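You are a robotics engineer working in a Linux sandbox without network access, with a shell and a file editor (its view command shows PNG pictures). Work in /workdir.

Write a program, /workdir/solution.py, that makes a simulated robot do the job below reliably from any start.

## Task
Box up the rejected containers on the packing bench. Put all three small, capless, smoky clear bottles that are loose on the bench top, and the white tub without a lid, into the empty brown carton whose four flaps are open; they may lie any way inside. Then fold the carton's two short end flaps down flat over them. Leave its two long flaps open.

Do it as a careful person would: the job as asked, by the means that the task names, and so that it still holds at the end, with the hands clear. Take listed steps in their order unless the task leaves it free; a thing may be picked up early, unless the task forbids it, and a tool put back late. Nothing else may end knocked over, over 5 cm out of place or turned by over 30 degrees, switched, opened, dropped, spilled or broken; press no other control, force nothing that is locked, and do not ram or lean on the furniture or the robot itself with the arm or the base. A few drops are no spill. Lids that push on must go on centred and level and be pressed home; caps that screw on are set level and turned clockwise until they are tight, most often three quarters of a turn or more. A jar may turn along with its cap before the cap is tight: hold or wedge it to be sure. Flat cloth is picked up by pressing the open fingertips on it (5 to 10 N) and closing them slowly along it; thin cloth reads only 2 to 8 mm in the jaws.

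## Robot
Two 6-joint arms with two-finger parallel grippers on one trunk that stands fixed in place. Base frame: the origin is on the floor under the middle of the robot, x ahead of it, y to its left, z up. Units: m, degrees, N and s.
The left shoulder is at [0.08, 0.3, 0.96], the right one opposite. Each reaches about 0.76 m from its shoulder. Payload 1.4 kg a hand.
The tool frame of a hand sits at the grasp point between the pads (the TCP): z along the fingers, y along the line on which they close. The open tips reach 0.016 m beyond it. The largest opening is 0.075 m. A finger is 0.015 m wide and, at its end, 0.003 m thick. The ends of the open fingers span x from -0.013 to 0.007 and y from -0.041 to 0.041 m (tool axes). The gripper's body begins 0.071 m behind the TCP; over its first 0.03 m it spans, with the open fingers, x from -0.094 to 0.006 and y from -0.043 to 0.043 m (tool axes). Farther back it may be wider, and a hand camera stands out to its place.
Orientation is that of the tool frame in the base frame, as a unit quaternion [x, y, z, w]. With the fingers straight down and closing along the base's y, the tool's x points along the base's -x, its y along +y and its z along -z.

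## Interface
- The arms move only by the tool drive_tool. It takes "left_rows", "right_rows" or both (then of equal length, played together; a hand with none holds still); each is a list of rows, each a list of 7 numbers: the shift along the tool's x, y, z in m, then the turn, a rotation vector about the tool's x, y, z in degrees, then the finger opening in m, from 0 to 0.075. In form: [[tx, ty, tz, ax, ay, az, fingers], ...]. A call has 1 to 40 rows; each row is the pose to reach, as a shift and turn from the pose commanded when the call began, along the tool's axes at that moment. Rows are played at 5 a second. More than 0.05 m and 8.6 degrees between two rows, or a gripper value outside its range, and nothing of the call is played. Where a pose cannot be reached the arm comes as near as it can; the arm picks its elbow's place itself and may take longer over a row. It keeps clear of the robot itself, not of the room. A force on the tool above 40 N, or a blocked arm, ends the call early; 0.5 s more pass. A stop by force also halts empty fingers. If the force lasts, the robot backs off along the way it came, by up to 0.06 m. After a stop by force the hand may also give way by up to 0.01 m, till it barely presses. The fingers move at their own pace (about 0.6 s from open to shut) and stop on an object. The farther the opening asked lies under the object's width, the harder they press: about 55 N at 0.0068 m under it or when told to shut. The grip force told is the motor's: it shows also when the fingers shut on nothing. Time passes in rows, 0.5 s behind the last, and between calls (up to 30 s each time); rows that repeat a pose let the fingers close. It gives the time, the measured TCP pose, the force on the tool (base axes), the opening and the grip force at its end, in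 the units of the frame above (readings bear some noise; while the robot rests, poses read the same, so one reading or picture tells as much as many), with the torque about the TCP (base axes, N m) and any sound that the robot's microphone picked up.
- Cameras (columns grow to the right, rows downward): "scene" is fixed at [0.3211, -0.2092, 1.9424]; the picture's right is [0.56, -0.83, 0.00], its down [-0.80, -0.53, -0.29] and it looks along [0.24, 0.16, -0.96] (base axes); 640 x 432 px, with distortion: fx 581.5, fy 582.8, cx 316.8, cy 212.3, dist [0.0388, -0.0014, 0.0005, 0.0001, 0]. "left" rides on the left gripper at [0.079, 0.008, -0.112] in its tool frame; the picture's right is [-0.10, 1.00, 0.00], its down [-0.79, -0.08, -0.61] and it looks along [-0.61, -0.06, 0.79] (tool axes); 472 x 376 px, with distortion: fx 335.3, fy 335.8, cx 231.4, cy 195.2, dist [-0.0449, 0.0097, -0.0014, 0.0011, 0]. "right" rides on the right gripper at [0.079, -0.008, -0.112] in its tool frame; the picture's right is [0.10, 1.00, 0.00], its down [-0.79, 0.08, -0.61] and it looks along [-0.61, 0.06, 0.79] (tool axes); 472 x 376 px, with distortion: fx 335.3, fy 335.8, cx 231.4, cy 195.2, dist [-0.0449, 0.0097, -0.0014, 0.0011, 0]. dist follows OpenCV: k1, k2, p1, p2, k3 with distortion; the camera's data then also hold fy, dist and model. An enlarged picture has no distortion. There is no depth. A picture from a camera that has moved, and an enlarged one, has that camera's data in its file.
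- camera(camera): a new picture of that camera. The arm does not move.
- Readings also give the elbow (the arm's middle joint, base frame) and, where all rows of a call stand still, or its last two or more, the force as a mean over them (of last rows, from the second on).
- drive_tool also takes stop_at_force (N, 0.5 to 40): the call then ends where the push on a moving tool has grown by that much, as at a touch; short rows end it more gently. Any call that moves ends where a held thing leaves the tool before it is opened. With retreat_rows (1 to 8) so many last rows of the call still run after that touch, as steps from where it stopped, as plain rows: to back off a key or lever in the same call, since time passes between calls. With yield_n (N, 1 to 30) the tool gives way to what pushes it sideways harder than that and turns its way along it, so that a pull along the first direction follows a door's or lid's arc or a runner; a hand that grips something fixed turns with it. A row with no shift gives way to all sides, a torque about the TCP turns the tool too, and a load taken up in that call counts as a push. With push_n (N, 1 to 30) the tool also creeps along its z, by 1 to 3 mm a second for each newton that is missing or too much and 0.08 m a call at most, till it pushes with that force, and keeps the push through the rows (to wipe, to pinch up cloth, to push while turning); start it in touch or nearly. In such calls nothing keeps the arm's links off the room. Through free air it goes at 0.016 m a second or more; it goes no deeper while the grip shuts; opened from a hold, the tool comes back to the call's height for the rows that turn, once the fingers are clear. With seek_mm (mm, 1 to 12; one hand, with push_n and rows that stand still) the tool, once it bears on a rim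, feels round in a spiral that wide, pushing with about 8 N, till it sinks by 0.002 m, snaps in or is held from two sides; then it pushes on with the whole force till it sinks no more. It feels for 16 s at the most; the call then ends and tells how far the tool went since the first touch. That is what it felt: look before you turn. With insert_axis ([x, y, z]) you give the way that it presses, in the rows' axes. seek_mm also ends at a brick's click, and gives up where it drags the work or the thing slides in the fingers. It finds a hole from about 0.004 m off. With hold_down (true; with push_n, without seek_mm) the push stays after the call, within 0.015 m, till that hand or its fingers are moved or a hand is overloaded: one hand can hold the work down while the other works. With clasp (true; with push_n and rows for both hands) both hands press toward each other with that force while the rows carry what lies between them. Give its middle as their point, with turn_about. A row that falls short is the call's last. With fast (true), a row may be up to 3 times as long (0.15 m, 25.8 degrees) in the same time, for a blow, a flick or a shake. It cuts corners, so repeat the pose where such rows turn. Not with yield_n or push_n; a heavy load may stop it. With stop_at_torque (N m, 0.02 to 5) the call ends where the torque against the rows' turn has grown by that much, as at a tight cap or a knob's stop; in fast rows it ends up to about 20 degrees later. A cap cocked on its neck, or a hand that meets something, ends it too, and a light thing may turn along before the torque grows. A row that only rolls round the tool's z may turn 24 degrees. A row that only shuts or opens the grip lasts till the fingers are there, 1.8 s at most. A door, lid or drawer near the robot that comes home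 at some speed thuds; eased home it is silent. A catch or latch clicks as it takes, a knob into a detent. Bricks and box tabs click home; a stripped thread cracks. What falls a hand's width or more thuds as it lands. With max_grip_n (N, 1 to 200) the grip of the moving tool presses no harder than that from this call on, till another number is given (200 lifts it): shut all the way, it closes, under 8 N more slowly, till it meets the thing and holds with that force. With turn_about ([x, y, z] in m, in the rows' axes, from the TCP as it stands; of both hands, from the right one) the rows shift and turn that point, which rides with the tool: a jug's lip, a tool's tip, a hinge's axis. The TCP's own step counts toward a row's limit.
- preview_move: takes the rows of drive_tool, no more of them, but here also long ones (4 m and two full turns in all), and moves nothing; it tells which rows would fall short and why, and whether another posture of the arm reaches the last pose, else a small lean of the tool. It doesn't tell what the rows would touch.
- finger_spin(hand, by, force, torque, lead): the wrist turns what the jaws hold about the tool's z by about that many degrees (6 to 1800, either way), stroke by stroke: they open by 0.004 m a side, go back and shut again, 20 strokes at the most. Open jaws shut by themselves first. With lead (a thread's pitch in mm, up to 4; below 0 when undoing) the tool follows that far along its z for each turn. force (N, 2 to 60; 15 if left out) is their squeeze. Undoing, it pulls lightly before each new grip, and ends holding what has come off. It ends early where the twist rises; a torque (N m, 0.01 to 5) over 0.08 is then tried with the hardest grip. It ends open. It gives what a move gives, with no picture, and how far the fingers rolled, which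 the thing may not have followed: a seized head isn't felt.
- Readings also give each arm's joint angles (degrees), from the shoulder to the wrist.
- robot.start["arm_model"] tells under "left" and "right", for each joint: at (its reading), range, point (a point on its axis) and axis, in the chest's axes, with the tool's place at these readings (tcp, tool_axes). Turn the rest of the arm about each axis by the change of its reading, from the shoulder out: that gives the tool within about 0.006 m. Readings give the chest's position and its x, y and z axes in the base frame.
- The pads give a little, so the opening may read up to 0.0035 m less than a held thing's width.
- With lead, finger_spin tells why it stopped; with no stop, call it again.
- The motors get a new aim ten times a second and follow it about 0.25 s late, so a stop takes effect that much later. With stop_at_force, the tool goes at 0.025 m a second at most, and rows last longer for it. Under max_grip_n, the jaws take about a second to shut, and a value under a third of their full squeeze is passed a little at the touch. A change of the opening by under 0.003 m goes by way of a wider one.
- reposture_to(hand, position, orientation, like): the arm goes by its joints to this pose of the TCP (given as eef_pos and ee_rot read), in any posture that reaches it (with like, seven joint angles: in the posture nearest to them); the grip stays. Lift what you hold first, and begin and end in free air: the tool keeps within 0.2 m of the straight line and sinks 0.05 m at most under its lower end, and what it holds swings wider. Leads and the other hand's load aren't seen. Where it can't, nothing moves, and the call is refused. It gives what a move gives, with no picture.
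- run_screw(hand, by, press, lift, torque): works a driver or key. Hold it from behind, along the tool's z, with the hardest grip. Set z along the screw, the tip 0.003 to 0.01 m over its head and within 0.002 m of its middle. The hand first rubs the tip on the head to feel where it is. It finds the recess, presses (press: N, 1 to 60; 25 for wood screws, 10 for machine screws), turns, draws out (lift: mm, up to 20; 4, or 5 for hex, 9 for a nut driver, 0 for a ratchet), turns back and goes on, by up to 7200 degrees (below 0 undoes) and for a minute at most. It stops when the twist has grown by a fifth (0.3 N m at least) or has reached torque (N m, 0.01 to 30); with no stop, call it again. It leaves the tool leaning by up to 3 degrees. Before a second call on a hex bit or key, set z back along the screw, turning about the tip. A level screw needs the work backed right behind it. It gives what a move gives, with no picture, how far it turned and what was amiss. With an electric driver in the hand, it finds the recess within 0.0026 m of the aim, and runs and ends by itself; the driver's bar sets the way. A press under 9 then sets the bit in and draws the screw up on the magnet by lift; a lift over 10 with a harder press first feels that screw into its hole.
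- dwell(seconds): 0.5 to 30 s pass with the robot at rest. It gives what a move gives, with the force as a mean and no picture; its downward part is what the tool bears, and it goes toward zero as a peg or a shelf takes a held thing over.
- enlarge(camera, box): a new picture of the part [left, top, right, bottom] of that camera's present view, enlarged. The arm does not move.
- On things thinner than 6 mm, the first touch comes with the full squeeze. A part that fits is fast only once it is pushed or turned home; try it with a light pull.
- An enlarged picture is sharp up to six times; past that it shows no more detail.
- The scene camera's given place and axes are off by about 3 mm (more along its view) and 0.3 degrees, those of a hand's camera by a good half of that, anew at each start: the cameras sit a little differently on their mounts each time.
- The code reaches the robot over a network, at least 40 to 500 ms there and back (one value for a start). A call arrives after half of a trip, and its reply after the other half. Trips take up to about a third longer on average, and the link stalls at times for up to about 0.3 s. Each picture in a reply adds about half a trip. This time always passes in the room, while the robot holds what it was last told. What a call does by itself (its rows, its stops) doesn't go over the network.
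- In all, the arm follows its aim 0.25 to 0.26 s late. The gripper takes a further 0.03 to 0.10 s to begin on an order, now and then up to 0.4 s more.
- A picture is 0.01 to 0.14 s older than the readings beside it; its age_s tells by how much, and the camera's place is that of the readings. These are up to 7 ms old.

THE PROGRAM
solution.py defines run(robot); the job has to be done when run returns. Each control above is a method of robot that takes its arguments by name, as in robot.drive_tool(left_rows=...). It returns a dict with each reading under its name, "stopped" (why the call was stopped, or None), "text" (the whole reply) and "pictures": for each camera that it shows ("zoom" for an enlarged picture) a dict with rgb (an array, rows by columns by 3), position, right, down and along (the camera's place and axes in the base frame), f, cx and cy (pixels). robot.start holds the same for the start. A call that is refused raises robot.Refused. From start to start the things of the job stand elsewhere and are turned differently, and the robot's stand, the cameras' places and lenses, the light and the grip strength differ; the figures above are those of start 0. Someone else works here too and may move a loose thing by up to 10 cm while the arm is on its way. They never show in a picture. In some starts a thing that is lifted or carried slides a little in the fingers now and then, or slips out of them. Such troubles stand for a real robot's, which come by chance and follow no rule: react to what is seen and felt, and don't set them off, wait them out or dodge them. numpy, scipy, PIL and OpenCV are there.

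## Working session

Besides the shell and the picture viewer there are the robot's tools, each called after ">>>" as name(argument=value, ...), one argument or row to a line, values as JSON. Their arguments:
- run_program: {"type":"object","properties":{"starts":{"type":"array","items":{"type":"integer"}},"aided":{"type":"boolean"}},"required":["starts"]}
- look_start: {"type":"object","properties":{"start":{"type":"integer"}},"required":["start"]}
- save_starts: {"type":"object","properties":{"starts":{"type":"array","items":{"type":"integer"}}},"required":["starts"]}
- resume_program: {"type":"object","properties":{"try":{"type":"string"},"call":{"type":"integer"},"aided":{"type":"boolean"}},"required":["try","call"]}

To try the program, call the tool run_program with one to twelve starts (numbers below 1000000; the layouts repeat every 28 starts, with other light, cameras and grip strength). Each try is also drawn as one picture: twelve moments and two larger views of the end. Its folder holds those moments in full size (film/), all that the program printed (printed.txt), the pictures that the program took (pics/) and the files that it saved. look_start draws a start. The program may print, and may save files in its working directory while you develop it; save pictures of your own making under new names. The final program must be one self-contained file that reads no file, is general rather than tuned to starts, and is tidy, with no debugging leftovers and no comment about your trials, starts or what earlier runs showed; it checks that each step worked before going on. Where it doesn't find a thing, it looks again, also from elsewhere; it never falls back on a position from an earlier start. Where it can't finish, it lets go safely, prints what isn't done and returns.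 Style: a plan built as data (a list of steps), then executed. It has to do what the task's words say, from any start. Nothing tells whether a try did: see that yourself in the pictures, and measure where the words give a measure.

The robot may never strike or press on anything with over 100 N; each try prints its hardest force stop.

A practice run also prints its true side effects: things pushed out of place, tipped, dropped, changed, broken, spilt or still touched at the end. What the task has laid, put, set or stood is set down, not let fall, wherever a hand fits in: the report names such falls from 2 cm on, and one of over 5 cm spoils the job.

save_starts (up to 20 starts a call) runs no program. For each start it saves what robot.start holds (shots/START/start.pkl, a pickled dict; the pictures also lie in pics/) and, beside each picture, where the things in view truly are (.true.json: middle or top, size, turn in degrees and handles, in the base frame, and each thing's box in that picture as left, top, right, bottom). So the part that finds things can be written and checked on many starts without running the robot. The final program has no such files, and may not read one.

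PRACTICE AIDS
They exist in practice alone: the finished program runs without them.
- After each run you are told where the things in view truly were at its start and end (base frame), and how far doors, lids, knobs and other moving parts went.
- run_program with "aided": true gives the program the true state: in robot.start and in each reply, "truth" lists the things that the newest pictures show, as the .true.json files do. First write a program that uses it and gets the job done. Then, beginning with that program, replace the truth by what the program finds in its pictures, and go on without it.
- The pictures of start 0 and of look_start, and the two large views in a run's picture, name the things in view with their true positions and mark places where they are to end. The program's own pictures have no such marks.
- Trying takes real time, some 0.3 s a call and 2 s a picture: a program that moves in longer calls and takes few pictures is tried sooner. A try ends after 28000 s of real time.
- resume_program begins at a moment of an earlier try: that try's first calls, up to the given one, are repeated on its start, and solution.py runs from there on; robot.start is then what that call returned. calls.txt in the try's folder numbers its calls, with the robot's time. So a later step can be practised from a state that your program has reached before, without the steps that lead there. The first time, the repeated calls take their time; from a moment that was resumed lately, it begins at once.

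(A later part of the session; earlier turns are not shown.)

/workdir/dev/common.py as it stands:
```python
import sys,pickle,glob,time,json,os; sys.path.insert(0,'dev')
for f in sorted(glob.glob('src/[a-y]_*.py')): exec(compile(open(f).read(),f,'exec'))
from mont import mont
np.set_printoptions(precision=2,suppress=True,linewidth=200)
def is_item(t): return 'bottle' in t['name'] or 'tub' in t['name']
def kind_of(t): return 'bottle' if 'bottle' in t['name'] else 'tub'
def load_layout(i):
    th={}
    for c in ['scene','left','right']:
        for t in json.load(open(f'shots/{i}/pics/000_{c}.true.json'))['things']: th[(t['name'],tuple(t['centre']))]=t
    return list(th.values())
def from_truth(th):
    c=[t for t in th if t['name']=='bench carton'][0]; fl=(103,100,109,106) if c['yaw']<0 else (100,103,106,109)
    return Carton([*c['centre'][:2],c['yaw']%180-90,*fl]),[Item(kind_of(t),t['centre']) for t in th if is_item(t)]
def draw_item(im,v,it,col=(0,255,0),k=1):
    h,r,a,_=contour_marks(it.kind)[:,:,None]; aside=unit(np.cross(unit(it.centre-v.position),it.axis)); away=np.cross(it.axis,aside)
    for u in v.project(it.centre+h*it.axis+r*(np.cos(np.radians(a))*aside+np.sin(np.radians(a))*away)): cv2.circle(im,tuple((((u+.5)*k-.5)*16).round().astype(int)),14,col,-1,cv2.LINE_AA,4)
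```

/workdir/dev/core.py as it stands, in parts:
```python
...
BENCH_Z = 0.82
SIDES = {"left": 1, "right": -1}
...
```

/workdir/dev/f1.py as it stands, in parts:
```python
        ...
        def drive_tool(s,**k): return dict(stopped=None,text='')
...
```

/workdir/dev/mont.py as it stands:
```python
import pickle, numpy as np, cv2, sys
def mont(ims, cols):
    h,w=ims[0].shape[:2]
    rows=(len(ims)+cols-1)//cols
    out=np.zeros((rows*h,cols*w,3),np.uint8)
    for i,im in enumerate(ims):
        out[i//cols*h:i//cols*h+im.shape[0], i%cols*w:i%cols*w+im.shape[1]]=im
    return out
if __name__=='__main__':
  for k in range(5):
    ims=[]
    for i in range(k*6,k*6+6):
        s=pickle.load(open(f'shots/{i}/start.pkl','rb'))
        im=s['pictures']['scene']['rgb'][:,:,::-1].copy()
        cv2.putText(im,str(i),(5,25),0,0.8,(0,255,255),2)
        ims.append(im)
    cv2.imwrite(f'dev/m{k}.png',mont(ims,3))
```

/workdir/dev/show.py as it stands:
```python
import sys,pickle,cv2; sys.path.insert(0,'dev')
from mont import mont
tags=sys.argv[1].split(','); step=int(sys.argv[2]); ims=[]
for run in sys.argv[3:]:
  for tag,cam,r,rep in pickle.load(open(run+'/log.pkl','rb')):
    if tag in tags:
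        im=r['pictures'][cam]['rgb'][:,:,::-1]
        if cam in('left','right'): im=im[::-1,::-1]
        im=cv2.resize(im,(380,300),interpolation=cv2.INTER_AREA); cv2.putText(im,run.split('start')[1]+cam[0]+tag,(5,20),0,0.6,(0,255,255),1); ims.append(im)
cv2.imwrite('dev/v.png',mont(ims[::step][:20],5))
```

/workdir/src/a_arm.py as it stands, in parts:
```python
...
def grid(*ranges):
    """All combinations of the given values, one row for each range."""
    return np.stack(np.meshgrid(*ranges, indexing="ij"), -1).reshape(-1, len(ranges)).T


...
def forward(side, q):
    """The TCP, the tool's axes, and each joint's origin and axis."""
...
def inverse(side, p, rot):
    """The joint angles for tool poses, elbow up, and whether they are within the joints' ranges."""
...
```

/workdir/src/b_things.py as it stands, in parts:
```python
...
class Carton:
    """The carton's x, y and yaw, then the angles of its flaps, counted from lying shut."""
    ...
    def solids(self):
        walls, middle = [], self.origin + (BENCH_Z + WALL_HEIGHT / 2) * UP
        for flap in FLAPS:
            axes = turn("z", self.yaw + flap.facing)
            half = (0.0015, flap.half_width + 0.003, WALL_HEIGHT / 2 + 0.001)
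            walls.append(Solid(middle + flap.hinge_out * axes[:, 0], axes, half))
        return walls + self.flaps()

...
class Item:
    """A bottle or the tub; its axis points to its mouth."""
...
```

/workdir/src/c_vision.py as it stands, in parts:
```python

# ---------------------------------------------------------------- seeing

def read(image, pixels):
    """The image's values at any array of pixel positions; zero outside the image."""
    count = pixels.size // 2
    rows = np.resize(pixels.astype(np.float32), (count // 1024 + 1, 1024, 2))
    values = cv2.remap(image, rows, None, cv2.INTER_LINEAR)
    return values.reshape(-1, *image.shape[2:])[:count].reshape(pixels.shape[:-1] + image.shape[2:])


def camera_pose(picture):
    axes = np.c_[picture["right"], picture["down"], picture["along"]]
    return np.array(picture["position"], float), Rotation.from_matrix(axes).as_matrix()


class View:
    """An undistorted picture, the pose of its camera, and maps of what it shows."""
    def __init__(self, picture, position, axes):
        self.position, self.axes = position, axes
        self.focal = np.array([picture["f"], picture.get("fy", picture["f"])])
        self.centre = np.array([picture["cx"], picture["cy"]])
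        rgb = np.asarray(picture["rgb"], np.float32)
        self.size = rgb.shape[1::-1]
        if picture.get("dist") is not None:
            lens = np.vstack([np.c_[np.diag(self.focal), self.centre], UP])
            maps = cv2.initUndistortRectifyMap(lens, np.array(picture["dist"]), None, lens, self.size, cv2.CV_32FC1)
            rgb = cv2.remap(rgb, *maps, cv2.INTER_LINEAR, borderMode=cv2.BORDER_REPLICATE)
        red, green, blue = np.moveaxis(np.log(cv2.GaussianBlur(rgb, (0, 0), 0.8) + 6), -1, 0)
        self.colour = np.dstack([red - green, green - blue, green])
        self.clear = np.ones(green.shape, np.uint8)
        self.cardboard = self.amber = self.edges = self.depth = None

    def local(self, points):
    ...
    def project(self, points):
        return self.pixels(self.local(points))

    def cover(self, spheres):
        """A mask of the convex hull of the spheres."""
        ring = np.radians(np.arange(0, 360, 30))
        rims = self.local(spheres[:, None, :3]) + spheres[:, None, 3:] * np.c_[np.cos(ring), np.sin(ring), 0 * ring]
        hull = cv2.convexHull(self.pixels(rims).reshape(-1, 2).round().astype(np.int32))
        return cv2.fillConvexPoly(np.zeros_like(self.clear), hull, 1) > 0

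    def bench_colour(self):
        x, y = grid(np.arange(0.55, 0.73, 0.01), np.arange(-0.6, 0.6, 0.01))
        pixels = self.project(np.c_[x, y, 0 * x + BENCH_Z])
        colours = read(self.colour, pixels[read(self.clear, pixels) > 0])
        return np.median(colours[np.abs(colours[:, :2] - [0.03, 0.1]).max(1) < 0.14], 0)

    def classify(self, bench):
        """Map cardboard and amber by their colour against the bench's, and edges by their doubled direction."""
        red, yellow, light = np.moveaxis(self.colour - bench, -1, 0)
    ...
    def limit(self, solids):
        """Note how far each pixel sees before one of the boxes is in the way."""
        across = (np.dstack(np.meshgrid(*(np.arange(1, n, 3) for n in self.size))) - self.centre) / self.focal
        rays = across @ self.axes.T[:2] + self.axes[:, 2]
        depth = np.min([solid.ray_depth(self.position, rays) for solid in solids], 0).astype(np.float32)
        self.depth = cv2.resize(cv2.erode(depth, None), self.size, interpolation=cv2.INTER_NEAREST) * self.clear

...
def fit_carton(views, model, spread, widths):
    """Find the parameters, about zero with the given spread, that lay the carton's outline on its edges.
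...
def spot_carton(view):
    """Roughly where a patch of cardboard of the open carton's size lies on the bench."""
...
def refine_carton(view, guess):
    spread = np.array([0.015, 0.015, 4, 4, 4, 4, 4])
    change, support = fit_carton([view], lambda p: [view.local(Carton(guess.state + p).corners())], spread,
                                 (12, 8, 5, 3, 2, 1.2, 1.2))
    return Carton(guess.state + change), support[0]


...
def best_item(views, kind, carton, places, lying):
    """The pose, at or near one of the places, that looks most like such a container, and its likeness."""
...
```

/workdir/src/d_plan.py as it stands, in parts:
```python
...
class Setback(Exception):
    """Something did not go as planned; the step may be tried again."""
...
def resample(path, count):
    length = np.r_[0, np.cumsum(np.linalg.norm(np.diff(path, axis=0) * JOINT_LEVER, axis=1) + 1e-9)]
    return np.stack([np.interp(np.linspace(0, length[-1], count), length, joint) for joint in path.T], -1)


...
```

View /workdir/runs/005_start19/film.png

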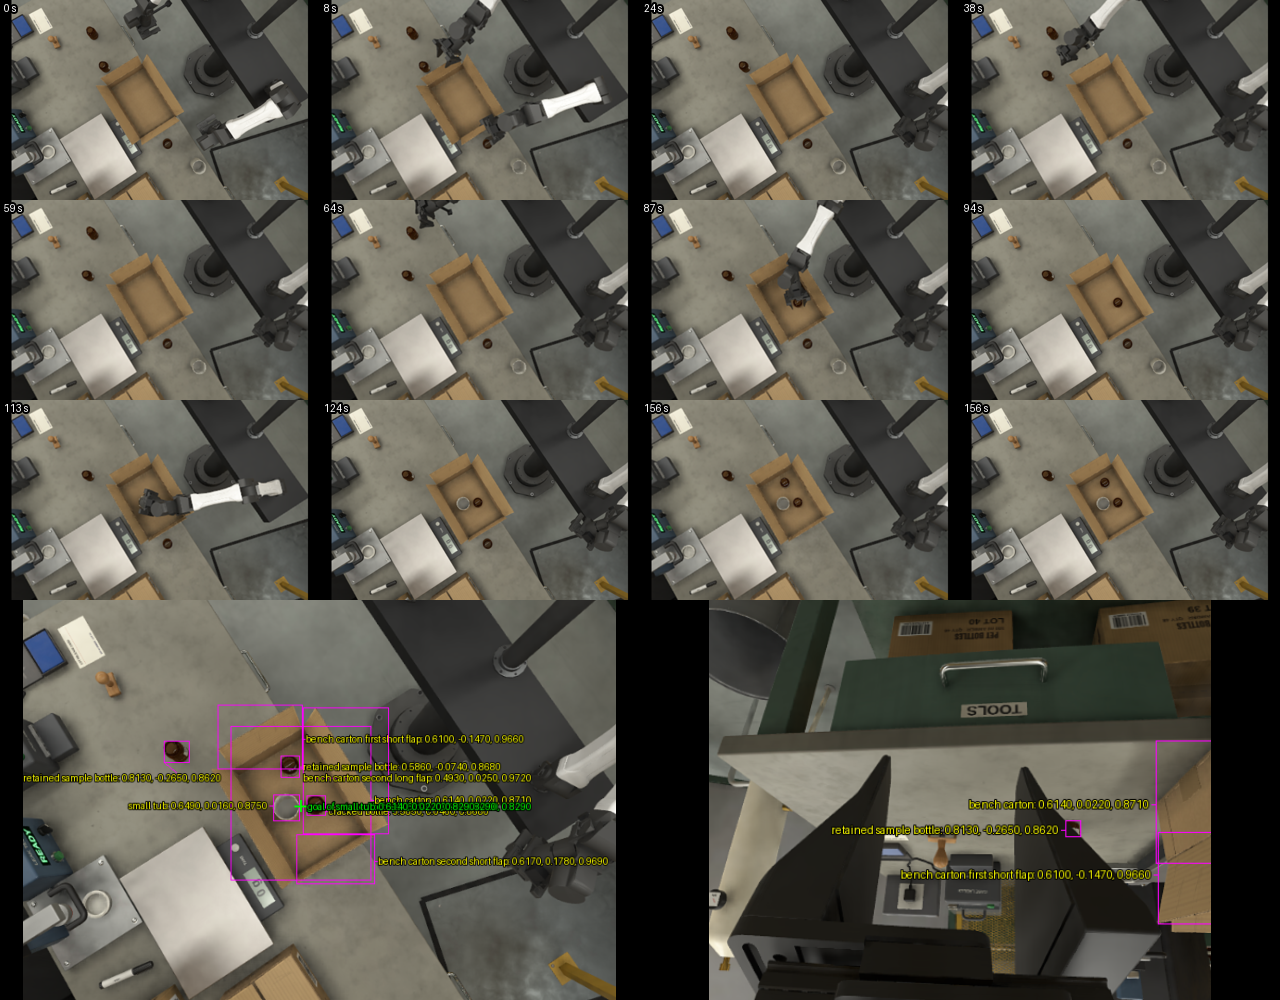

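```bash
cd /workdir; cat dev/p3.py; python3 dev/show.py view,pre,parked 2 runs/006_start0 runs/006_start13
```

```text
def tstate(r,carton,items):
    th=r['truth']
    c=[t for t in th if t['name']=='bench carton'][0]
    fl={}
    for t in th:
        if t['name'].startswith('bench carton') and 'flap' in t['name']:
            d=np.array(t['pivot'])-c['centre']
            fl[(0 if d[1]>0 else 1) if 'short' in t['name'] else (2 if d[0]<0 else 3)]=t['now']
    C=Carton(*c['centre'][:2],c['yaw']%180-90,[fl.get(k,[101,101,107,107][k]) for k in range(4)])
    its=[]
    for t in th:
        if 'bottle' in t['name'] or 'tub' in t['name']:
            its.append(Item('bottle' if 'bottle' in t['name'] else 'tub',t['centre']))
            if t['tilt']>5: print('TILTED',t)
    print('state',np.round(C.origin,3),C.yaw,C.flaps,[(i.kind[0],i.centre.tolist()) for i in its])
    return C,its
def run(robot):
    try: run2(robot)
    finally: pickle.dump(LOG,open('log.pkl','wb'))
def run2(robot):
    A=Arms(robot); V=lambda *a:np.array(a,float)
    PARK={s:(V(0.27,0.4*SIDES[s],1.0),tool_axes(10*SIDES[s],25)) for s in SIDES}
    goto(A,PARK,[BENCH])
    C,items=tstate(snap(A,'scene','parked'),None,None)
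    snap(A,'left','parked');snap(A,'right','parked')
    for it in items: zoom(A,it.centre,37,'item')
    zoom(A,C.origin+0.92*UP,125,'carton')
    def slide(d):
        S=C.solids()+[k.solid() for k in items]+[BENCH]
        g={}
        for s,k in(('left',0),('right',1)):
            f=C.solids()[4+k]; g[s]=(f.centre+f.axes[:,2]*(FLAP/2-0.012)-0.02*C.axes[:,0],tool_axes(C.yaw-5*SIDES[s],60))
        A.opening.update(left=0.055,right=0.055)
        goto(A,{s:(p+0.045*UP,R) for s,(p,R) in g.items()},S)
        A.line(g); report(A,'pinch'); snap(A,'left','pinch')
        A.grip({s:0 for s in SIDES},max_grip_n=15); report(A,'pinched')
        A.line({s:(p+d,R) for s,(p,R) in g.items()},step=0.008); report(A,'slid')
        A.grip({s:0.04 for s in SIDES})
        A.line({s:(p+d+0.055*UP,R) for s,(p,R) in g.items()})
        C.origin=C.origin+d
        goto(A,PARK,C.solids()+[k.solid() for k in items]+[BENCH])
    home=C.origin.copy()
    if C.origin[0]>0.615:
        slide(-C.axes[:,0]*(C.origin[0]-0.603)); C,items=tstate(snap(A,'scene','parked'),C,items)
    for attempt in range(7):
        loose=[it for it in items if not C.holds(it)]
        if not loose: break
        def ease(it):
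            side="left" if C.local(it.centre)[1]>0 else "right"
            o=grasp_options(side,it,C.solids()+[k.solid() for k in items if k is not it])
            return max([a[0]-0.0005*max(0,hp(a[2])[1]-56) for a in o]+[-1])-0.002*(it.kind=='tub')
        it=max(loose,key=ease); b=plan_transfer(it,C,items); s=b['side']; p,R=b['grasp']
        print('ITEM',it.kind,it.centre,s,hp(R),'pick %.3f place %.3f'%(b['pick_score'],b['place_gap']),hp(b['place'][1]))
        S=C.solids()+[k.solid() for k in items if k is not it]+[BENCH]
        A.opening[s]=OPEN
        pre=(p-APPROACH*R[:,2],R)
        goto(A,{s:pre},S+[it.solid()]); report(A,'pre',[s])
        r=snap(A,s,'pre')
        now=[t for t in r['truth'] if it.kind in t['name'] and np.linalg.norm(np.array(t['centre'])-it.centre)<0.006]
        if now:
            A.settle({s:(p,R)}); report(A,'at',[s]); print(' goal err',(A.measured(s)[0]-p).round(4)); snap(A,s,'at')
            A.grip({s:0},max_grip_n=15); report(A,'grip',[s]); snap(A,s,'grip')
            load=it.in_hand(*A.measured(s)); w=A.reply[s+'_opening']
            _,p2,R2,gap=best_place(s,load,True,release_opening(it),C,[k for k in items if C.holds(k)])
            path,g=plan_path(s,inverse(s,p+LIFT*UP,R)[0],inverse(s,p2+LIFT*UP,R2)[0],np.r_[hand_spheres(s,w),load.spheres()],S)
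            print(' place',C.local(p2+R2@load.centre).round(3),hp(R2),'gap %.3f path %.3f'%(gap,g))
            ok=A.line({s:(p+LIFT*UP,R)}); report(A,'lift',[s]); snap(A,s,'lift')
            ok=ok and A.follow({s:path},step=0.022); report(A,'over',[s]); snap(A,s,'over')
            if ok:
                A.settle({s:(p2,R2)},tries=2); report(A,'down',[s]); print(' goal err',(A.measured(s)[0]-p2).round(4)); snap(A,s,'down')
                flaps(zoom(A,C.origin+0.92*UP,125,'down'))
                A.grip({s:release_opening(it)}); A.line({s:(p2+LIFT*UP,R2)})
                S.append(Item(it.kind,p2+R2@load.centre).solid())
        else: print('MOVED')
        goto(A,{s:PARK[s]},S)
        C,items=tstate(snap(A,'scene','parked'),C,items)
    zoom(A,C.origin+0.92*UP,125,'carton')
    if np.linalg.norm(home-C.origin)>0.02:
        slide(home-C.origin); C,items=tstate(snap(A,'scene','parked'),C,items)
    A.opening.update(left=0,right=0)
    def pose(s,ang,rad=0.08,off=0.012):
        sg=SIDES[s]; a=np.radians(ang)
        tip=C.world(V(0,sg*(0.153-rad*np.cos(a)+off*np.sin(a)),0.92+rad*np.sin(a)+off*np.cos(a)))
        R=tool_axes(-sg*50,np.interp(ang,[0,100],[54,70]))
        return tip-0.016*R[:,2],R
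    goto(A,{s:pose(s,118) for s in SIDES},C.solids()+[BENCH])
    arc={s:[pose(s,a) for a in np.r_[np.arange(114,-9,-4),-8,-8]] for s in SIDES}
    A.play({s:(np.array([a[0] for a in arc[s]]),np.array([a[1] for a in arc[s]])) for s in SIDES}); report(A,'folded')
    A.line({s:pose(s,45) for s in SIDES}); C.flaps[:2]=5,5
    goto(A,PARK,C.solids()+[BENCH]); tstate(snap(A,'scene','end'),C,items); zoom(A,C.origin+0.92*UP,125,'end')
```

View /workdir/dev/v.png

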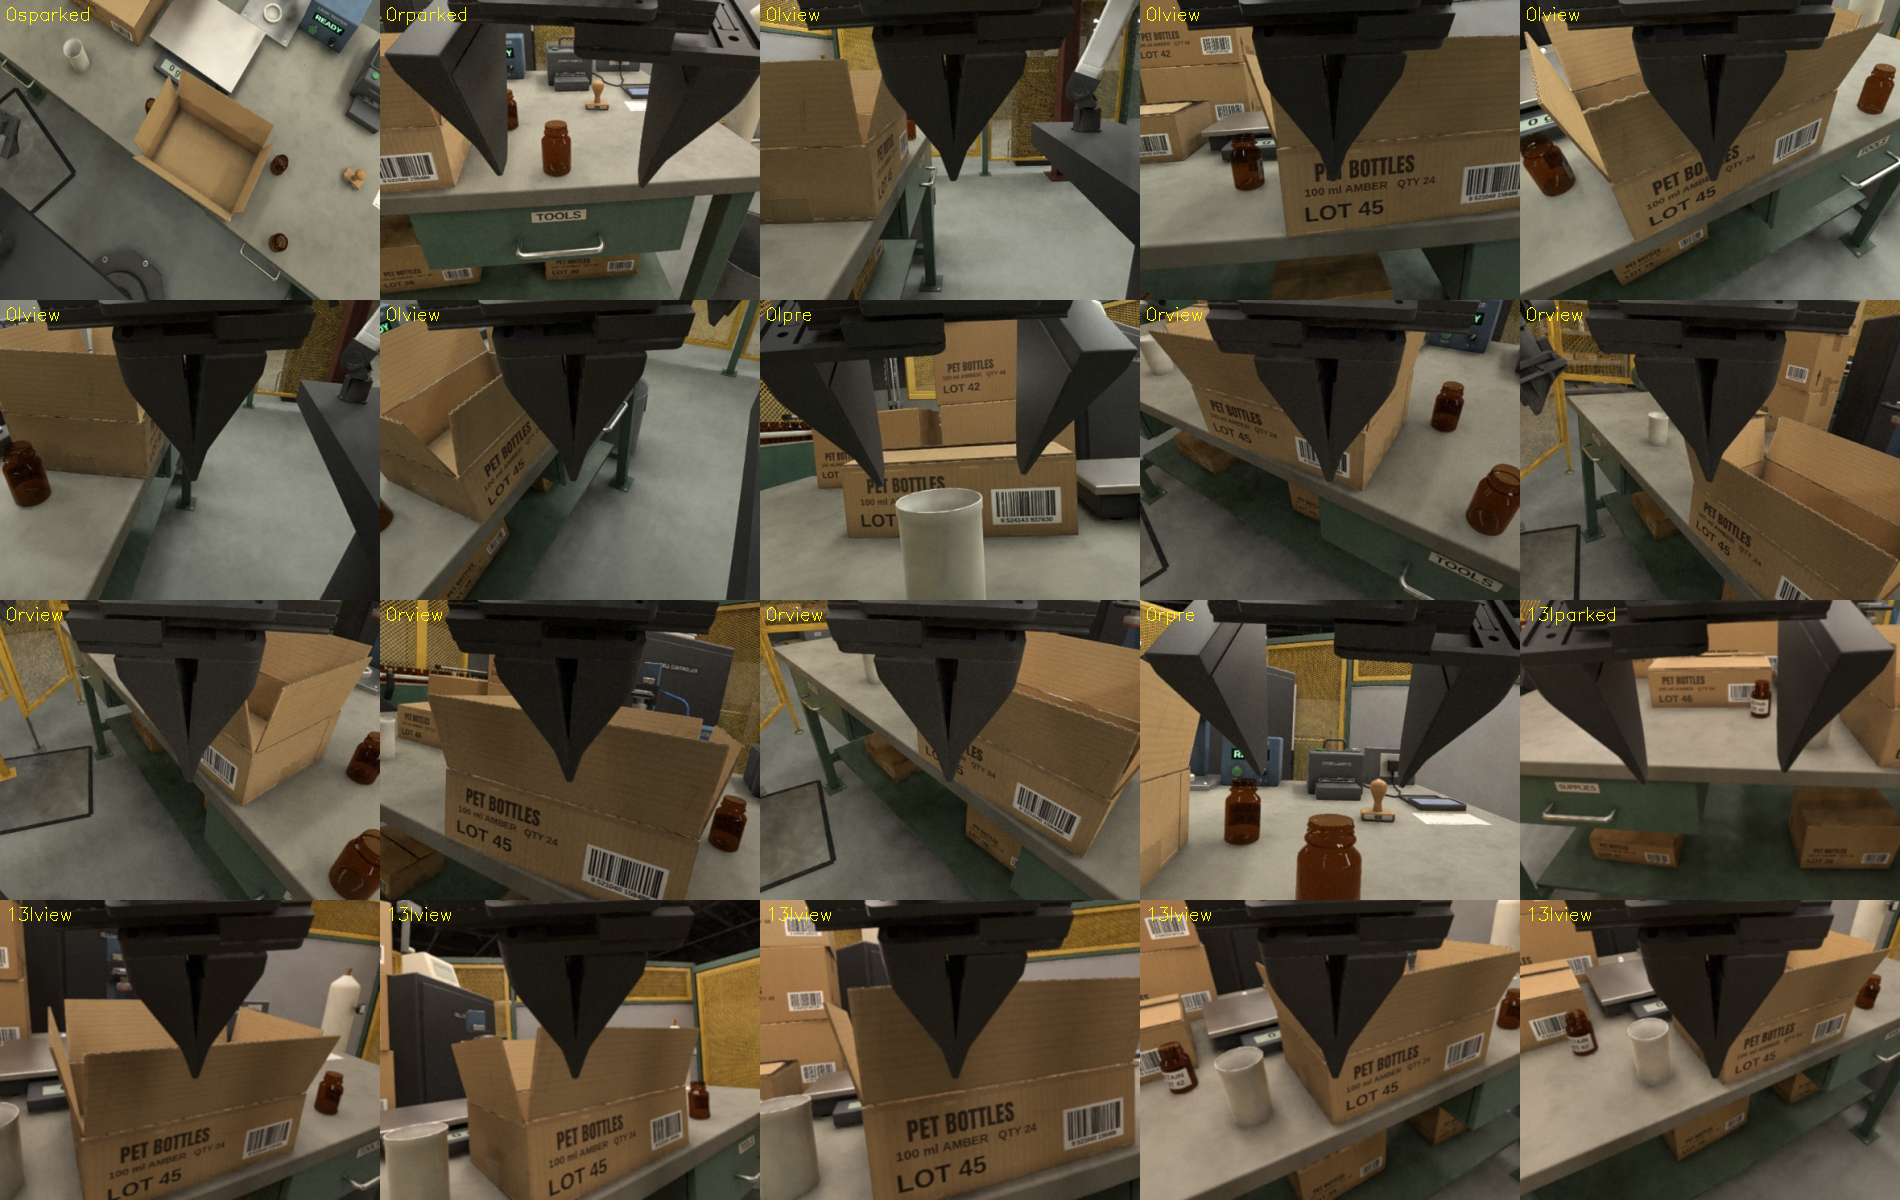

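```bash
cd /workdir; cat > src/e_robot.py <<'EOF'


# ---------------------------------------------------------------- the robot

JOINT_PLAY = np.radians([0.18, 0.55, 0.5, 0.42, 0.36, 0.31])
OFFSET_SPREAD = np.radians([0.7, 0.7, 0.7, 1.8, 1.8, 1.8])
MAX_ROWS, GRIP_FORCE = 40, 15


class Arms:
    """Leads the arms along paths of true joint angles, making up for the joints' offsets and friction."""

    def __init__(self, robot):
        self.robot, self.reply = robot, robot.start
        self.offsets = {side: np.zeros(6) for side in SIDES}
        self.opening = {side: WIDE_OPEN for side in SIDES}
        self.aim = {}

    def read_pose(self, side):
        return np.array(self.reply[side + "_eef_pos"]), Rotation.from_quat(self.reply[side + "_ee_rot"]).as_matrix()

    def joints(self, side):
        return inverse(side, *self.read_pose(side))[0] + self.offsets[side]

    def pose(self, side):
        return forward(side, self.joints(side))[:2]

    def width(self, side):
        return self.reply[side + "_opening"]

    def anchor(self, side):
        """Command the arm to where it stands, so that the pose which the rows count from is known."""
        p, rot = self.read_pose(side)
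        self.reply = self.robot.reposture_to(hand=side, position=p.tolist(),
                                             orientation=Rotation.from_matrix(rot).as_quat().tolist())
        self.aim[side] = inverse(side, p, rot)[0]

    def paced(self, side, path, step):
        """Joint commands, one for each row, that run ahead of the path by the joints' play and ease in and out."""
        path = resample(np.vstack([self.joints(side), path]), 300) - self.offsets[side]
        drag = np.clip((self.aim[side] - path[0]) / JOINT_PLAY, -1, 1)
        commands = [self.aim[side]]
        for before, q in zip(path, path[1:]):
            drag = np.clip(drag + (q - before) / np.radians(0.1), -1, 1)
            commands.append(q + drag * JOINT_PLAY)
        p, rot = forward(side, np.array(commands))[:2]
        turns = Rotation.from_matrix(np.swapaxes(rot[:-1], 1, 2) @ rot[1:]).magnitude()
        effort = np.r_[0, np.cumsum(np.maximum(np.linalg.norm(np.diff(p, axis=0), axis=1), 0.25 * turns) + 1e-9)]
        rows = np.arange(1, int(effort[-1] / step) + 4)
        speed = np.minimum(np.minimum(rows, rows[::-1]), 3)
        marks = effort[-1] * np.cumsum(speed) / speed.sum()
        return np.stack([np.interp(marks, effort, joint) for joint in np.transpose(commands)], -1)

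    def send(self, commands, **options):
        """Play joint commands as rows of the tool's poses."""
        count = max(map(len, commands.values()))
        for first in range(0, count, MAX_ROWS):
            rows = {}
            for side, q in commands.items():
                q = q[np.minimum(np.arange(first, min(first + MAX_ROWS, count)), len(q) - 1)]
                (p, rot), (start_p, start_rot) = forward(side, q)[:2], forward(side, self.aim[side])[:2]
                turns = Rotation.from_matrix(start_rot.T @ rot).as_rotvec(degrees=True)
                rows[side + "_rows"] = np.c_[(p - start_p) @ start_rot, turns, [self.opening[side]] * len(q)].tolist()
                self.aim[side] = q[-1]
            self.reply = self.robot.drive_tool(**rows, **options)
            if self.reply["stopped"]:
                self.aim.clear()
                raise Setback(f"a move was stopped: {self.reply['stopped']}")

    def follow(self, paths, step=0.02):
        for side in paths.keys() - self.aim.keys():
            self.anchor(side)
        self.send({side: self.paced(side, path, step) for side, path in paths.items()})
EOF
cat > dev/t4.py <<'EOF'
exec(open('dev/common.py').read())
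def mount_of(log,side):
    for tag,cam,r,rep in log:
        if cam==side:
            p,R=np.array(rep[side+'_eef_pos']),Rotation.from_quat(rep[side+'_ee_rot']).as_matrix(); c,A=camera_pose(r['pictures'][cam])
            return (c-p)@R,R.T@A
def hide(v,side,p,R,opening):
    for sg in(-1,1):
        f=np.array([(x,sg*(opening/2+y),z) for z,back,th in FINGER for x in(0.006,back) for y in(0,th)])
        v.clear[v.cover(np.c_[p+f@R.T,0*f[:,0]+0.0015])]=0
    v.clear[-75:]=0
for run in sys.argv[1:]:
    log=pickle.load(open(run+'/log.pkl','rb'))
    for side in SIDES:
        m=mount_of(log,side); out=[]
        for tag,cam,r,rep in log:
            if cam!=side: continue
            pic=r['pictures'][cam]; c,A=camera_pose(pic); R=A@m[1].T; p=c-R@m[0]
            v=View(pic,c,A); hide(v,side,p,R,rep[side+'_opening'])
            x,y=grid(np.arange(0.55,0.73,0.01),np.arange(-0.6,0.6,0.01)); px=v.project(np.c_[x,y,0*x+BENCH_Z]); col=read(v.colour,px[read(v.clear,px)>0]); n=(np.abs(col[:,:2]-[0.03,0.1]).max(1)<0.14).sum() if len(col) else 0
            out.append('%s%d %s'%(tag[0],n,v.bench_colour() if n else ''))
        print(run[-2:],side,' '.join(out))
EOF
python3 dev/t4.py runs/006_start0 runs/006_start13 runs/006_start3
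```

```text
t0 left p644 [0.02 0.13 5.04] v185 [0.02 0.13 4.83] v139 [0.03 0.14 4.76] v408 [0.02 0.13 4.8 ] v510 [0.02 0.13 4.88] v57 [0.03 0.14 4.77] v384 [0.02 0.12 5.01] v290 [0.02 0.13 4.82] v203 [0.02 0.14 4.8 ] v713 [0.02 0.13 4.93] v119 [0.02 0.13 4.77] h1 [0.16 0.11 4.22] p43 [0.03 0.12 4.73] h72 [0.02 0.14 5.02] p122 [0.02 0.14 4.97]
t0 right p405 [0.05 0.12 5.19] v434 [0.06 0.16 4.91] v440 [0.06 0.15 4.83] v695 [0.06 0.15 4.92] v456 [0.06 0.16 4.9 ] v508 [0.06 0.16 4.86] v213 [0.06 0.15 4.73] v327 [0.06 0.14 4.96] v584 [0.06 0.15 4.89] v69 [0.07 0.16 4.92] v264 [0.07 0.16 4.86] h1 [0.12 0.22 2.68] p2 [0.11 0.19 2.37] h354 [0.05 0.13 5.08] p403 [0.05 0.13 5.09]
13 left p567 [0.09 0.15 5.09] v524 [0.09 0.14 4.9 ] v574 [0.09 0.15 5.02] v584 [0.09 0.14 5.04] v403 [0.09 0.14 4.99] v303 [0.1  0.15 4.64] v729 [0.09 0.14 4.9 ] v589 [0.1  0.15 4.91] v441 [0.09 0.14 4.91] v766 [0.09 0.15 5.02] v559 [0.09 0.15 4.88] h0  p0  h163 [0.11 0.18 4.8 ] p135 [0.11 0.2  4.74]
13 right p567 [0.07 0.1  5.06] v556 [0.08 0.11 4.85] v848 [0.08 0.11 4.75] v181 [0.1  0.13 4.44] v728 [0.08 0.11 4.8 ] v712 [0.08 0.11 4.73] v377 [0.08 0.11 4.88] v364 [0.08 0.11 4.95] v997 [0.08 0.11 4.85] v455 [0.09 0.11 4.58] v434 [0.08 0.11 4.85] h54 [0.08 0.11 4.42] p214 [0.08 0.1  4.78] h0  p0 
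t3 left p390 [0.05 0.15 5.09] v266 [0.05 0.15 5.  ] v53 [0.05 0.14 5.05] v480 [0.05 0.14 5.14] v170 [0.05 0.13 5.25] v444 [0.05 0.13 5.16] v529 [0.05 0.15 5.11] v348 [0.05 0.15 5.07] v101 [0.06 0.16 5.05] v512 [0.05 0.13 5.24] v451 [0.05 0.14 5.16] h324 [0.05 0.15 5.07] p433 [0.05 0.15 5.04] h1 [0.06 0.17 5.04] p21 [0.05 0.15 5.05]
t3 right p592 [0.01 0.11 5.18] v13 [0.03 0.14 4.88] v287 [0.03 0.13 4.9 ] v0  v347 [0.02 0.12 4.93] v287 [0.02 0.12 5.01] v124 [0.03 0.13 4.87] v163 [0.02 0.12 4.99] v296 [0.02 0.13 4.97] v64 [0.02 0.14 4.82] v0  h45 [0.02 0.14 4.82] p79 [0.02 0.14 4.91] h479 [0.01 0.11 5.1 ] p511 [0.01 0.11 5.12]
```

```bash
cd /workdir; python3 - <<'EOF'
import re
s=open('src/c_vision.py').read()
s=s.replace('''        self.cardboard = self.amber = self.edges = self.depth = None
''','''        self.amber = self.cardboard = self.pale = self.bright_line = self.edges = self.depth = None
''')
s=s.replace('''    def bench_colour(self):
        x, y = grid(np.arange(0.55, 0.73, 0.01), np.arange(-0.6, 0.6, 0.01))
        pixels = self.project(np.c_[x, y, 0 * x + BENCH_Z])
        colours = read(self.colour, pixels[read(self.clear, pixels) > 0])
        return np.median(colours[np.abs(colours[:, :2] - [0.03, 0.1]).max(1) < 0.14], 0)
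''','''    def bench_colour(self):
        """The colour of the bare bench top, or None if too little of it shows."""
        x, y = grid(np.arange(0.55, 0.73, 0.01), np.arange(-0.6, 0.6, 0.01))
        pixels = self.project(np.c_[x, y, 0 * x + BENCH_Z])
        colours = read(self.colour, pixels)[read(self.clear, pixels) > 0]
        colours = colours[(np.abs(colours - BENCH_COLOUR) < [0.14, 0.14, 1.2]).all(1)]
        return np.median(colours, 0) if len(colours) > 40 else None
''')
s=s.replace('''# ---------------------------------------------------------------- seeing

''','''# ---------------------------------------------------------------- seeing

# Colours are logarithms: of red over green, of green over blue, and of green.
BENCH_COLOUR = np.array([0.03, 0.1, 4.9])


''')
open('src/c_vision.py','w').write(s)
EOF
cat >> src/e_robot.py <<'EOF'


class Eyes:
    """Takes pictures and turns them into views from where the cameras truly are."""

    def __init__(self, robot, arms):
        self.robot, self.arms = robot, arms
        self.scene_shift, self.mounts = np.zeros(3), {}
        self.bench = dict.fromkeys(["scene", *SIDES], BENCH_COLOUR)
        pictures = robot.start["pictures"]
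        self.overview = View(pictures["scene"], *camera_pose(pictures["scene"]))
        for side in SIDES:
            (p, rot), (position, axes) = arms.read_pose(side), camera_pose(pictures[side])
            self.mounts[side] = (position - p) @ rot, rot.T @ axes

    def hand_camera(self, side, q):
        p, rot = forward(side, q)[:2]
        return p + rot @ self.mounts[side][0], rot @ self.mounts[side][1]

    def classified(self, camera, view):
        bench = view.bench_colour()
        if bench is not None:
            self.bench[camera] = bench
        view.classify(self.bench[camera])
        return view

    def hand(self, side):
        picture = self.robot.camera(camera=side)["pictures"][side]
        q = self.arms.joints(side)
        view, (p, rot) = View(picture, *self.hand_camera(side, q)), forward(side, q)[:2]
        for sign in (-1, 1):
            finger = np.array([(x, sign * (self.arms.width(side) / 2 + y), z) for z, back, thick in FINGER
                               for x in (0.006, back) for y in (0, thick)])
            view.clear[view.cover(np.c_[p + finger @ rot.T, np.full(len(finger), 0.0015)])] = 0
        view.clear[-75:] = 0  # the gripper's body
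        return self.classified(side, view)
EOF
cat > dev/t4.py <<'EOF'
exec(open('dev/common.py').read())
class Fake:
    def camera(s,camera): return s.r
def load(run):
    log=pickle.load(open(run+'/log.pkl','rb')); F=Fake()
    F.start=dict(log[0][3]); F.start['pictures']={cam:r['pictures'][cam] for tag,cam,r,rep in log if tag=='parked'}
    A=Arms(F); E=Eyes(F,A); return log,F,A,E
def calibrate(E,A,C,looks):
    spread=np.r_[0.005,0.005,0.5,[1.5]*4,OFFSET_SPREAD,OFFSET_SPREAD]
    def model(p):
        corners=Carton(C.state+p[:7]).corners(); off=dict(zip(SIDES,p[7:].reshape(2,6)))
        cams=[E.hand_camera(s,q+off[s]) for s,q,v in looks]
        return [(corners-c)@a for c,a in cams]
    ch,sup=fit_carton([v for s,q,v in looks],model,spread,(25,16,10,6,4,2.5,1.5,1.2))
    A.offsets=dict(zip(SIDES,ch[7:].reshape(2,6))); E.scene_shift=np.r_[ch[:2],0]
    return Carton(C.state+ch[:7]),sup
if __name__=='__main__':
  for run in sys.argv[2:]:
    log,F,A,E=load(run); t=time.time()
    Ct,items=from_truth(log[0][2]['truth'])
    v=E.classified('scene',E.overview); C=spot_carton(v)
    z=[r['pictures']['zoom'] for tag,cam,r,rep in log if tag=='carton'][0]; vz=View(z,*camera_pose(z)); vz.classify(E.bench['scene']); C,sup=refine_carton(vz,C)
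    looks=[]; pick=eval(sys.argv[1])
    for side in SIDES:
        for k,(tag,cam,r,rep) in enumerate([l for l in log if l[0]=='view' and l[1]==side]):
            if k in pick: F.r=r; A.reply=rep; looks.append((side,A.joints(side),E.hand(side)))
    C2,sup=calibrate(E,A,C,looks)
    print(run[-2:],'scene err',(C.origin-Ct.origin)*1e3,'after',(C2.origin-Ct.origin)*1e3,'%.2f'%(C2.yaw-Ct.yaw),sup,np.degrees(A.offsets['left']),np.degrees(A.offsets['right']),'%.1fs'%(time.time()-t))
    for tag,cam,r,rep in log:
        if tag in('pre','high'):
            F.r=r; A.reply=rep; v=E.hand(cam); p,R=A.pose(cam); v.limit(C2.solids())
            its=[Item(kind_of(t),t['centre']) for t in r['truth'] if is_item(t)]; it=min(its,key=lambda i:np.linalg.norm(i.centre-p-0.08*R[:,2]))
            pl=it.centre[:2]+grid(*[0.004*np.arange(-5,6)]*2).T
            got,sc=best_item([v],it.kind,C2,pl,False)
            print('   ',tag,cam,it.kind,'%.2f'%sc,(got.centre-it.centre)[:2]*1e3,end='')
    print()
EOF
OMP_NUM_THREADS=1 python3 dev/t4.py "range(10)" runs/006_*; OMP_NUM_THREADS=1 python3 dev/t4.py "[3,4,5,6]" runs/006_*
```

```text
t0 scene err [-2.79 -1.49  0.  ] after [-6.74  7.5   0.  ] 0.28 [0.7  0.65 0.73 0.66 0.56 0.76 0.59 0.43 0.71 0.69 0.63 0.71 0.72 0.53 0.71 0.7  0.67 0.54 0.48 0.68] [ 1.27  0.41  0.25  3.57 -0.48  1.34] [-0.21 -1.21  1.39  0.18  1.38  0.83] 1.3s
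    high left bottle 0.55 [-4.  5.]    pre left bottle 0.58 [ -2. -14.]    high left tub 0.54 [-19.  14.]    pre left tub 0.47 [-23.  13.]    high right bottle 0.44 [10. 23.]    pre right bottle 0.37 [ 9. 28.]    high right bottle 0.62 [-2.  6.]    pre right bottle 0.63 [-2.  7.]
t1 scene err [ 0.15 -1.98  0.  ] after [ 2.75 -6.98  0.  ] 0.16 [0.66 0.69 0.69 0.68 0.52 0.58 0.71 0.59 0.65 0.68 0.54 0.37 0.63 0.56 0.61 0.46 0.5  0.52 0.65 0.53] [-0.12  0.13 -0.25 -0.02 -0.48 -0.31] [-0.77 -0.58 -0.37  0.81 -0.43  0.14] 1.2s
    high left bottle 0.56 [11. -4.]    pre left bottle 0.54 [10. -5.]    high left tub 0.43 [9. 1.]    pre left tub 0.37 [12.  1.]    high right bottle 0.58 [ 14. -10.]    pre right bottle 0.44 [  9. -11.]    high right bottle 0.60 [ 10. -13.]    pre right bottle 0.58 [ 16. -13.]
13 scene err [ 4.42 -7.47  0.  ] after [ 2.11 -5.67  0.  ] -0.47 [0.73 0.65 0.67 0.7  0.57 0.67 0.68 0.71 0.56 0.71 0.56 0.58 0.46 0.46 0.68 0.61 0.39 0.63 0.72 0.69] [ 0.24  0.37 -0.36  0.9  -0.66 -0.28] [-0.98 -0.49  0.21  0.78  0.85 -0.78] 1.2s
    high left bottle 0.51 [8. 1.]    pre left bottle 0.51 [15.  1.]    high left tub 0.54 [ 4. -8.]    pre left tub 0.57 [ 2. -8.]    high right bottle 0.51 [ 2. -8.]    pre right bottle 0.59 [ 3. -6.]    high right bottle 0.57 [ 7. -8.]    pre right bottle 0.66 [  8. -10.]
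17 scene err [ 1.45 -6.92  0.  ] after [ 1.28 -1.92  0.  ] -0.40 [0.49 0.69 0.61 0.74 0.62 0.71 0.66 0.66 0.73 0.68 0.43 0.53 0.63 0.39 0.48 0.65 0.61 0.36 0.63 0.51] [-0.68 -0.19 -0.18  0.3   1.58 -1.15] [-0.3  -0.12  0.24  0.36 -0.83  0.92] 1.2s
    high left bottle 0.48 [4. 2.]    pre left bottle 0.51 [4. 1.]    pre left tub 0.64 [ 2. -1.]    pre right bottle 0.39 [ -4. -16.]    high right bottle 0.61 [4. 3.]    pre right bottle 0.60 [1. 2.]
t3 scene err [-1.99  0.47  0.  ] after [ 4.61 -4.56  0.  ] -0.09 [0.64 0.69 0.68 0.71 0.63 0.7  0.73 0.72 0.61 0.73 0.48 0.68 0.35 0.71 0.68 0.51 0.57 0.7  0.48 0.46] [-0.87 -0.37 -0.09 -1.19  1.21 -2.05] [-0.28 -0.1   0.11 -0.54 -0.72  1.73] 1.2s
    high left bottle 0.49 [13. -1.]    pre left bottle 0.56 [15. -1.]    high left tub 0.34 [12. -4.]    pre left tub 0.34 [15. -3.]    high right bottle 0.59 [ 5. -4.]    pre right bottle 0.57 [ 5. -1.]    high right bottle 0.59 [ 2. -5.]    pre right bottle 0.60 [ 0. -4.]
t8 scene err [1.48 3.08 0.  ] after [-5.11  0.49  0.  ] -0.33 [0.61 0.64 0.65 0.7  0.69 0.69 0.71 0.65 0.67 0.61 0.38 0.5  0.45 0.49 0.53 0.31 0.53 0.49 0.5  0.49] [ 1.34 -0.9   1.15  0.32 -2.32  3.75] [-0.36 -0.14  0.67  1.18  0.38 -1.44] 1.2s
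    high left bottle 0.53 [-5.  4.]    pre left bottle 0.56 [-7.  2.]    high left tub 0.48 [-7.  4.]    pre left tub 0.51 [-7.  4.]    high right bottle 0.62 [-5. -5.]    pre right bottle 0.64 [-5. -4.]
t0 scene err [-2.79 -1.49  0.  ] after [-7.67  6.27  0.  ] 0.06 [0.66 0.59 0.76 0.58 0.54 0.72 0.71 0.68] [ 1.22  0.39  0.14  3.7  -0.61  1.51] [-0.22 -1.11  1.58 -0.07  1.44  0.91] 0.6s
    high left bottle 0.55 [-3.  2.]    pre left bottle 0.54 [ -2. -18.]    high left tub 0.55 [-16.  14.]    pre left tub 0.50 [-21.  13.]    high right bottle 0.49 [13. 28.]    pre right bottle 0.40 [ 7. 25.]    high right bottle 0.62 [-3.  6.]    pre right bottle 0.63 [-5.  8.]
t1 scene err [ 0.15 -1.98  0.  ] after [ 4.3 -5.6  0. ] 0.19 [0.69 0.54 0.58 0.7  0.56 0.61 0.5  0.49] [ 0.06  0.25 -0.52  0.29 -0.54 -0.49] [-1.16 -0.49 -0.38  0.6  -0.06 -0.33] 0.6s
    high left bottle 0.56 [11. -3.]    pre left bottle 0.54 [10. -4.]    high left tub 0.43 [8. 2.]    pre left tub 0.37 [11.  3.]    high right bottle 0.58 [ 15. -13.]    pre right bottle 0.44 [ 10. -14.]    high right bottle 0.59 [ 10. -16.]    pre right bottle 0.58 [ 17. -17.]
13 scene err [ 4.42 -7.47  0.  ] after [ 2.24 -3.99  0.  ] -0.23 [0.69 0.6  0.67 0.64 0.45 0.69 0.61 0.44] [ 0.01  0.02  0.08  0.8  -0.32 -0.59] [-0.58 -0.47  0.07  0.83  0.48 -0.5 ] 0.6s
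    high left bottle 0.51 [8. 0.]    pre left bottle 0.50 [21. -1.]    high left tub 0.55 [ 2. -8.]    pre left tub 0.56 [  1. -10.]    high right bottle 0.51 [ 4. -6.]    pre right bottle 0.58 [ 5. -4.]    high right bottle 0.57 [ 9. -5.]    pre right bottle 0.65 [11. -7.]
17 scene err [ 1.45 -6.92  0.  ] after [ 2.19 -4.91  0.  ] -0.54 [0.75 0.62 0.73 0.66 0.4  0.49 0.66 0.62] [-0.82  0.2  -0.82  0.72  1.49 -1.13] [-0.29 -0.32 -0.04  0.93 -1.11  1.24] 0.6s
    high left bottle 0.48 [5. 0.]    pre left bottle 0.50 [ 4. -1.]    pre left tub 0.64 [ 2. -2.]    pre right bottle 0.37 [-1. -8.]    high right bottle 0.61 [4. 5.]    pre right bottle 0.60 [2. 6.]
t3 scene err [-1.99  0.47  0.  ] after [ 3.61 -4.69  0.  ] 0.29 [0.71 0.69 0.69 0.73 0.71 0.69 0.51 0.6 ] [-1.09 -0.77  0.15 -1.16  1.21 -2.62] [-0.31  0.02 -0.29 -0.19 -0.89  1.27] 0.6s
    high left bottle 0.48 [16. -4.]    pre left bottle 0.55 [16. -5.]    high left tub 0.27 [15. -4.]    pre left tub 0.26 [23. -6.]    high right bottle 0.59 [ 6. -5.]    pre right bottle 0.58 [ 7. -1.]    high right bottle 0.60 [ 6. -8.]    pre right bottle 0.61 [ 2. -6.]
t8 scene err [1.48 3.08 0.  ] after [-4.72 -2.34  0.  ] -0.32 [0.72 0.71 0.68 0.71 0.49 0.53 0.33 0.54] [ 1.02 -0.53  0.93  0.14 -2.13  3.82] [-0.51 -0.18  0.6   1.35  0.24 -1.42] 0.6s
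    high left bottle 0.54 [-5.  4.]    pre left bottle 0.57 [-8.  3.]    high left tub 0.48 [-6.  2.]    pre left tub 0.48 [-7.  2.]    high right bottle 0.62 [-3. -7.]    pre right bottle 0.64 [-3. -7.]
```

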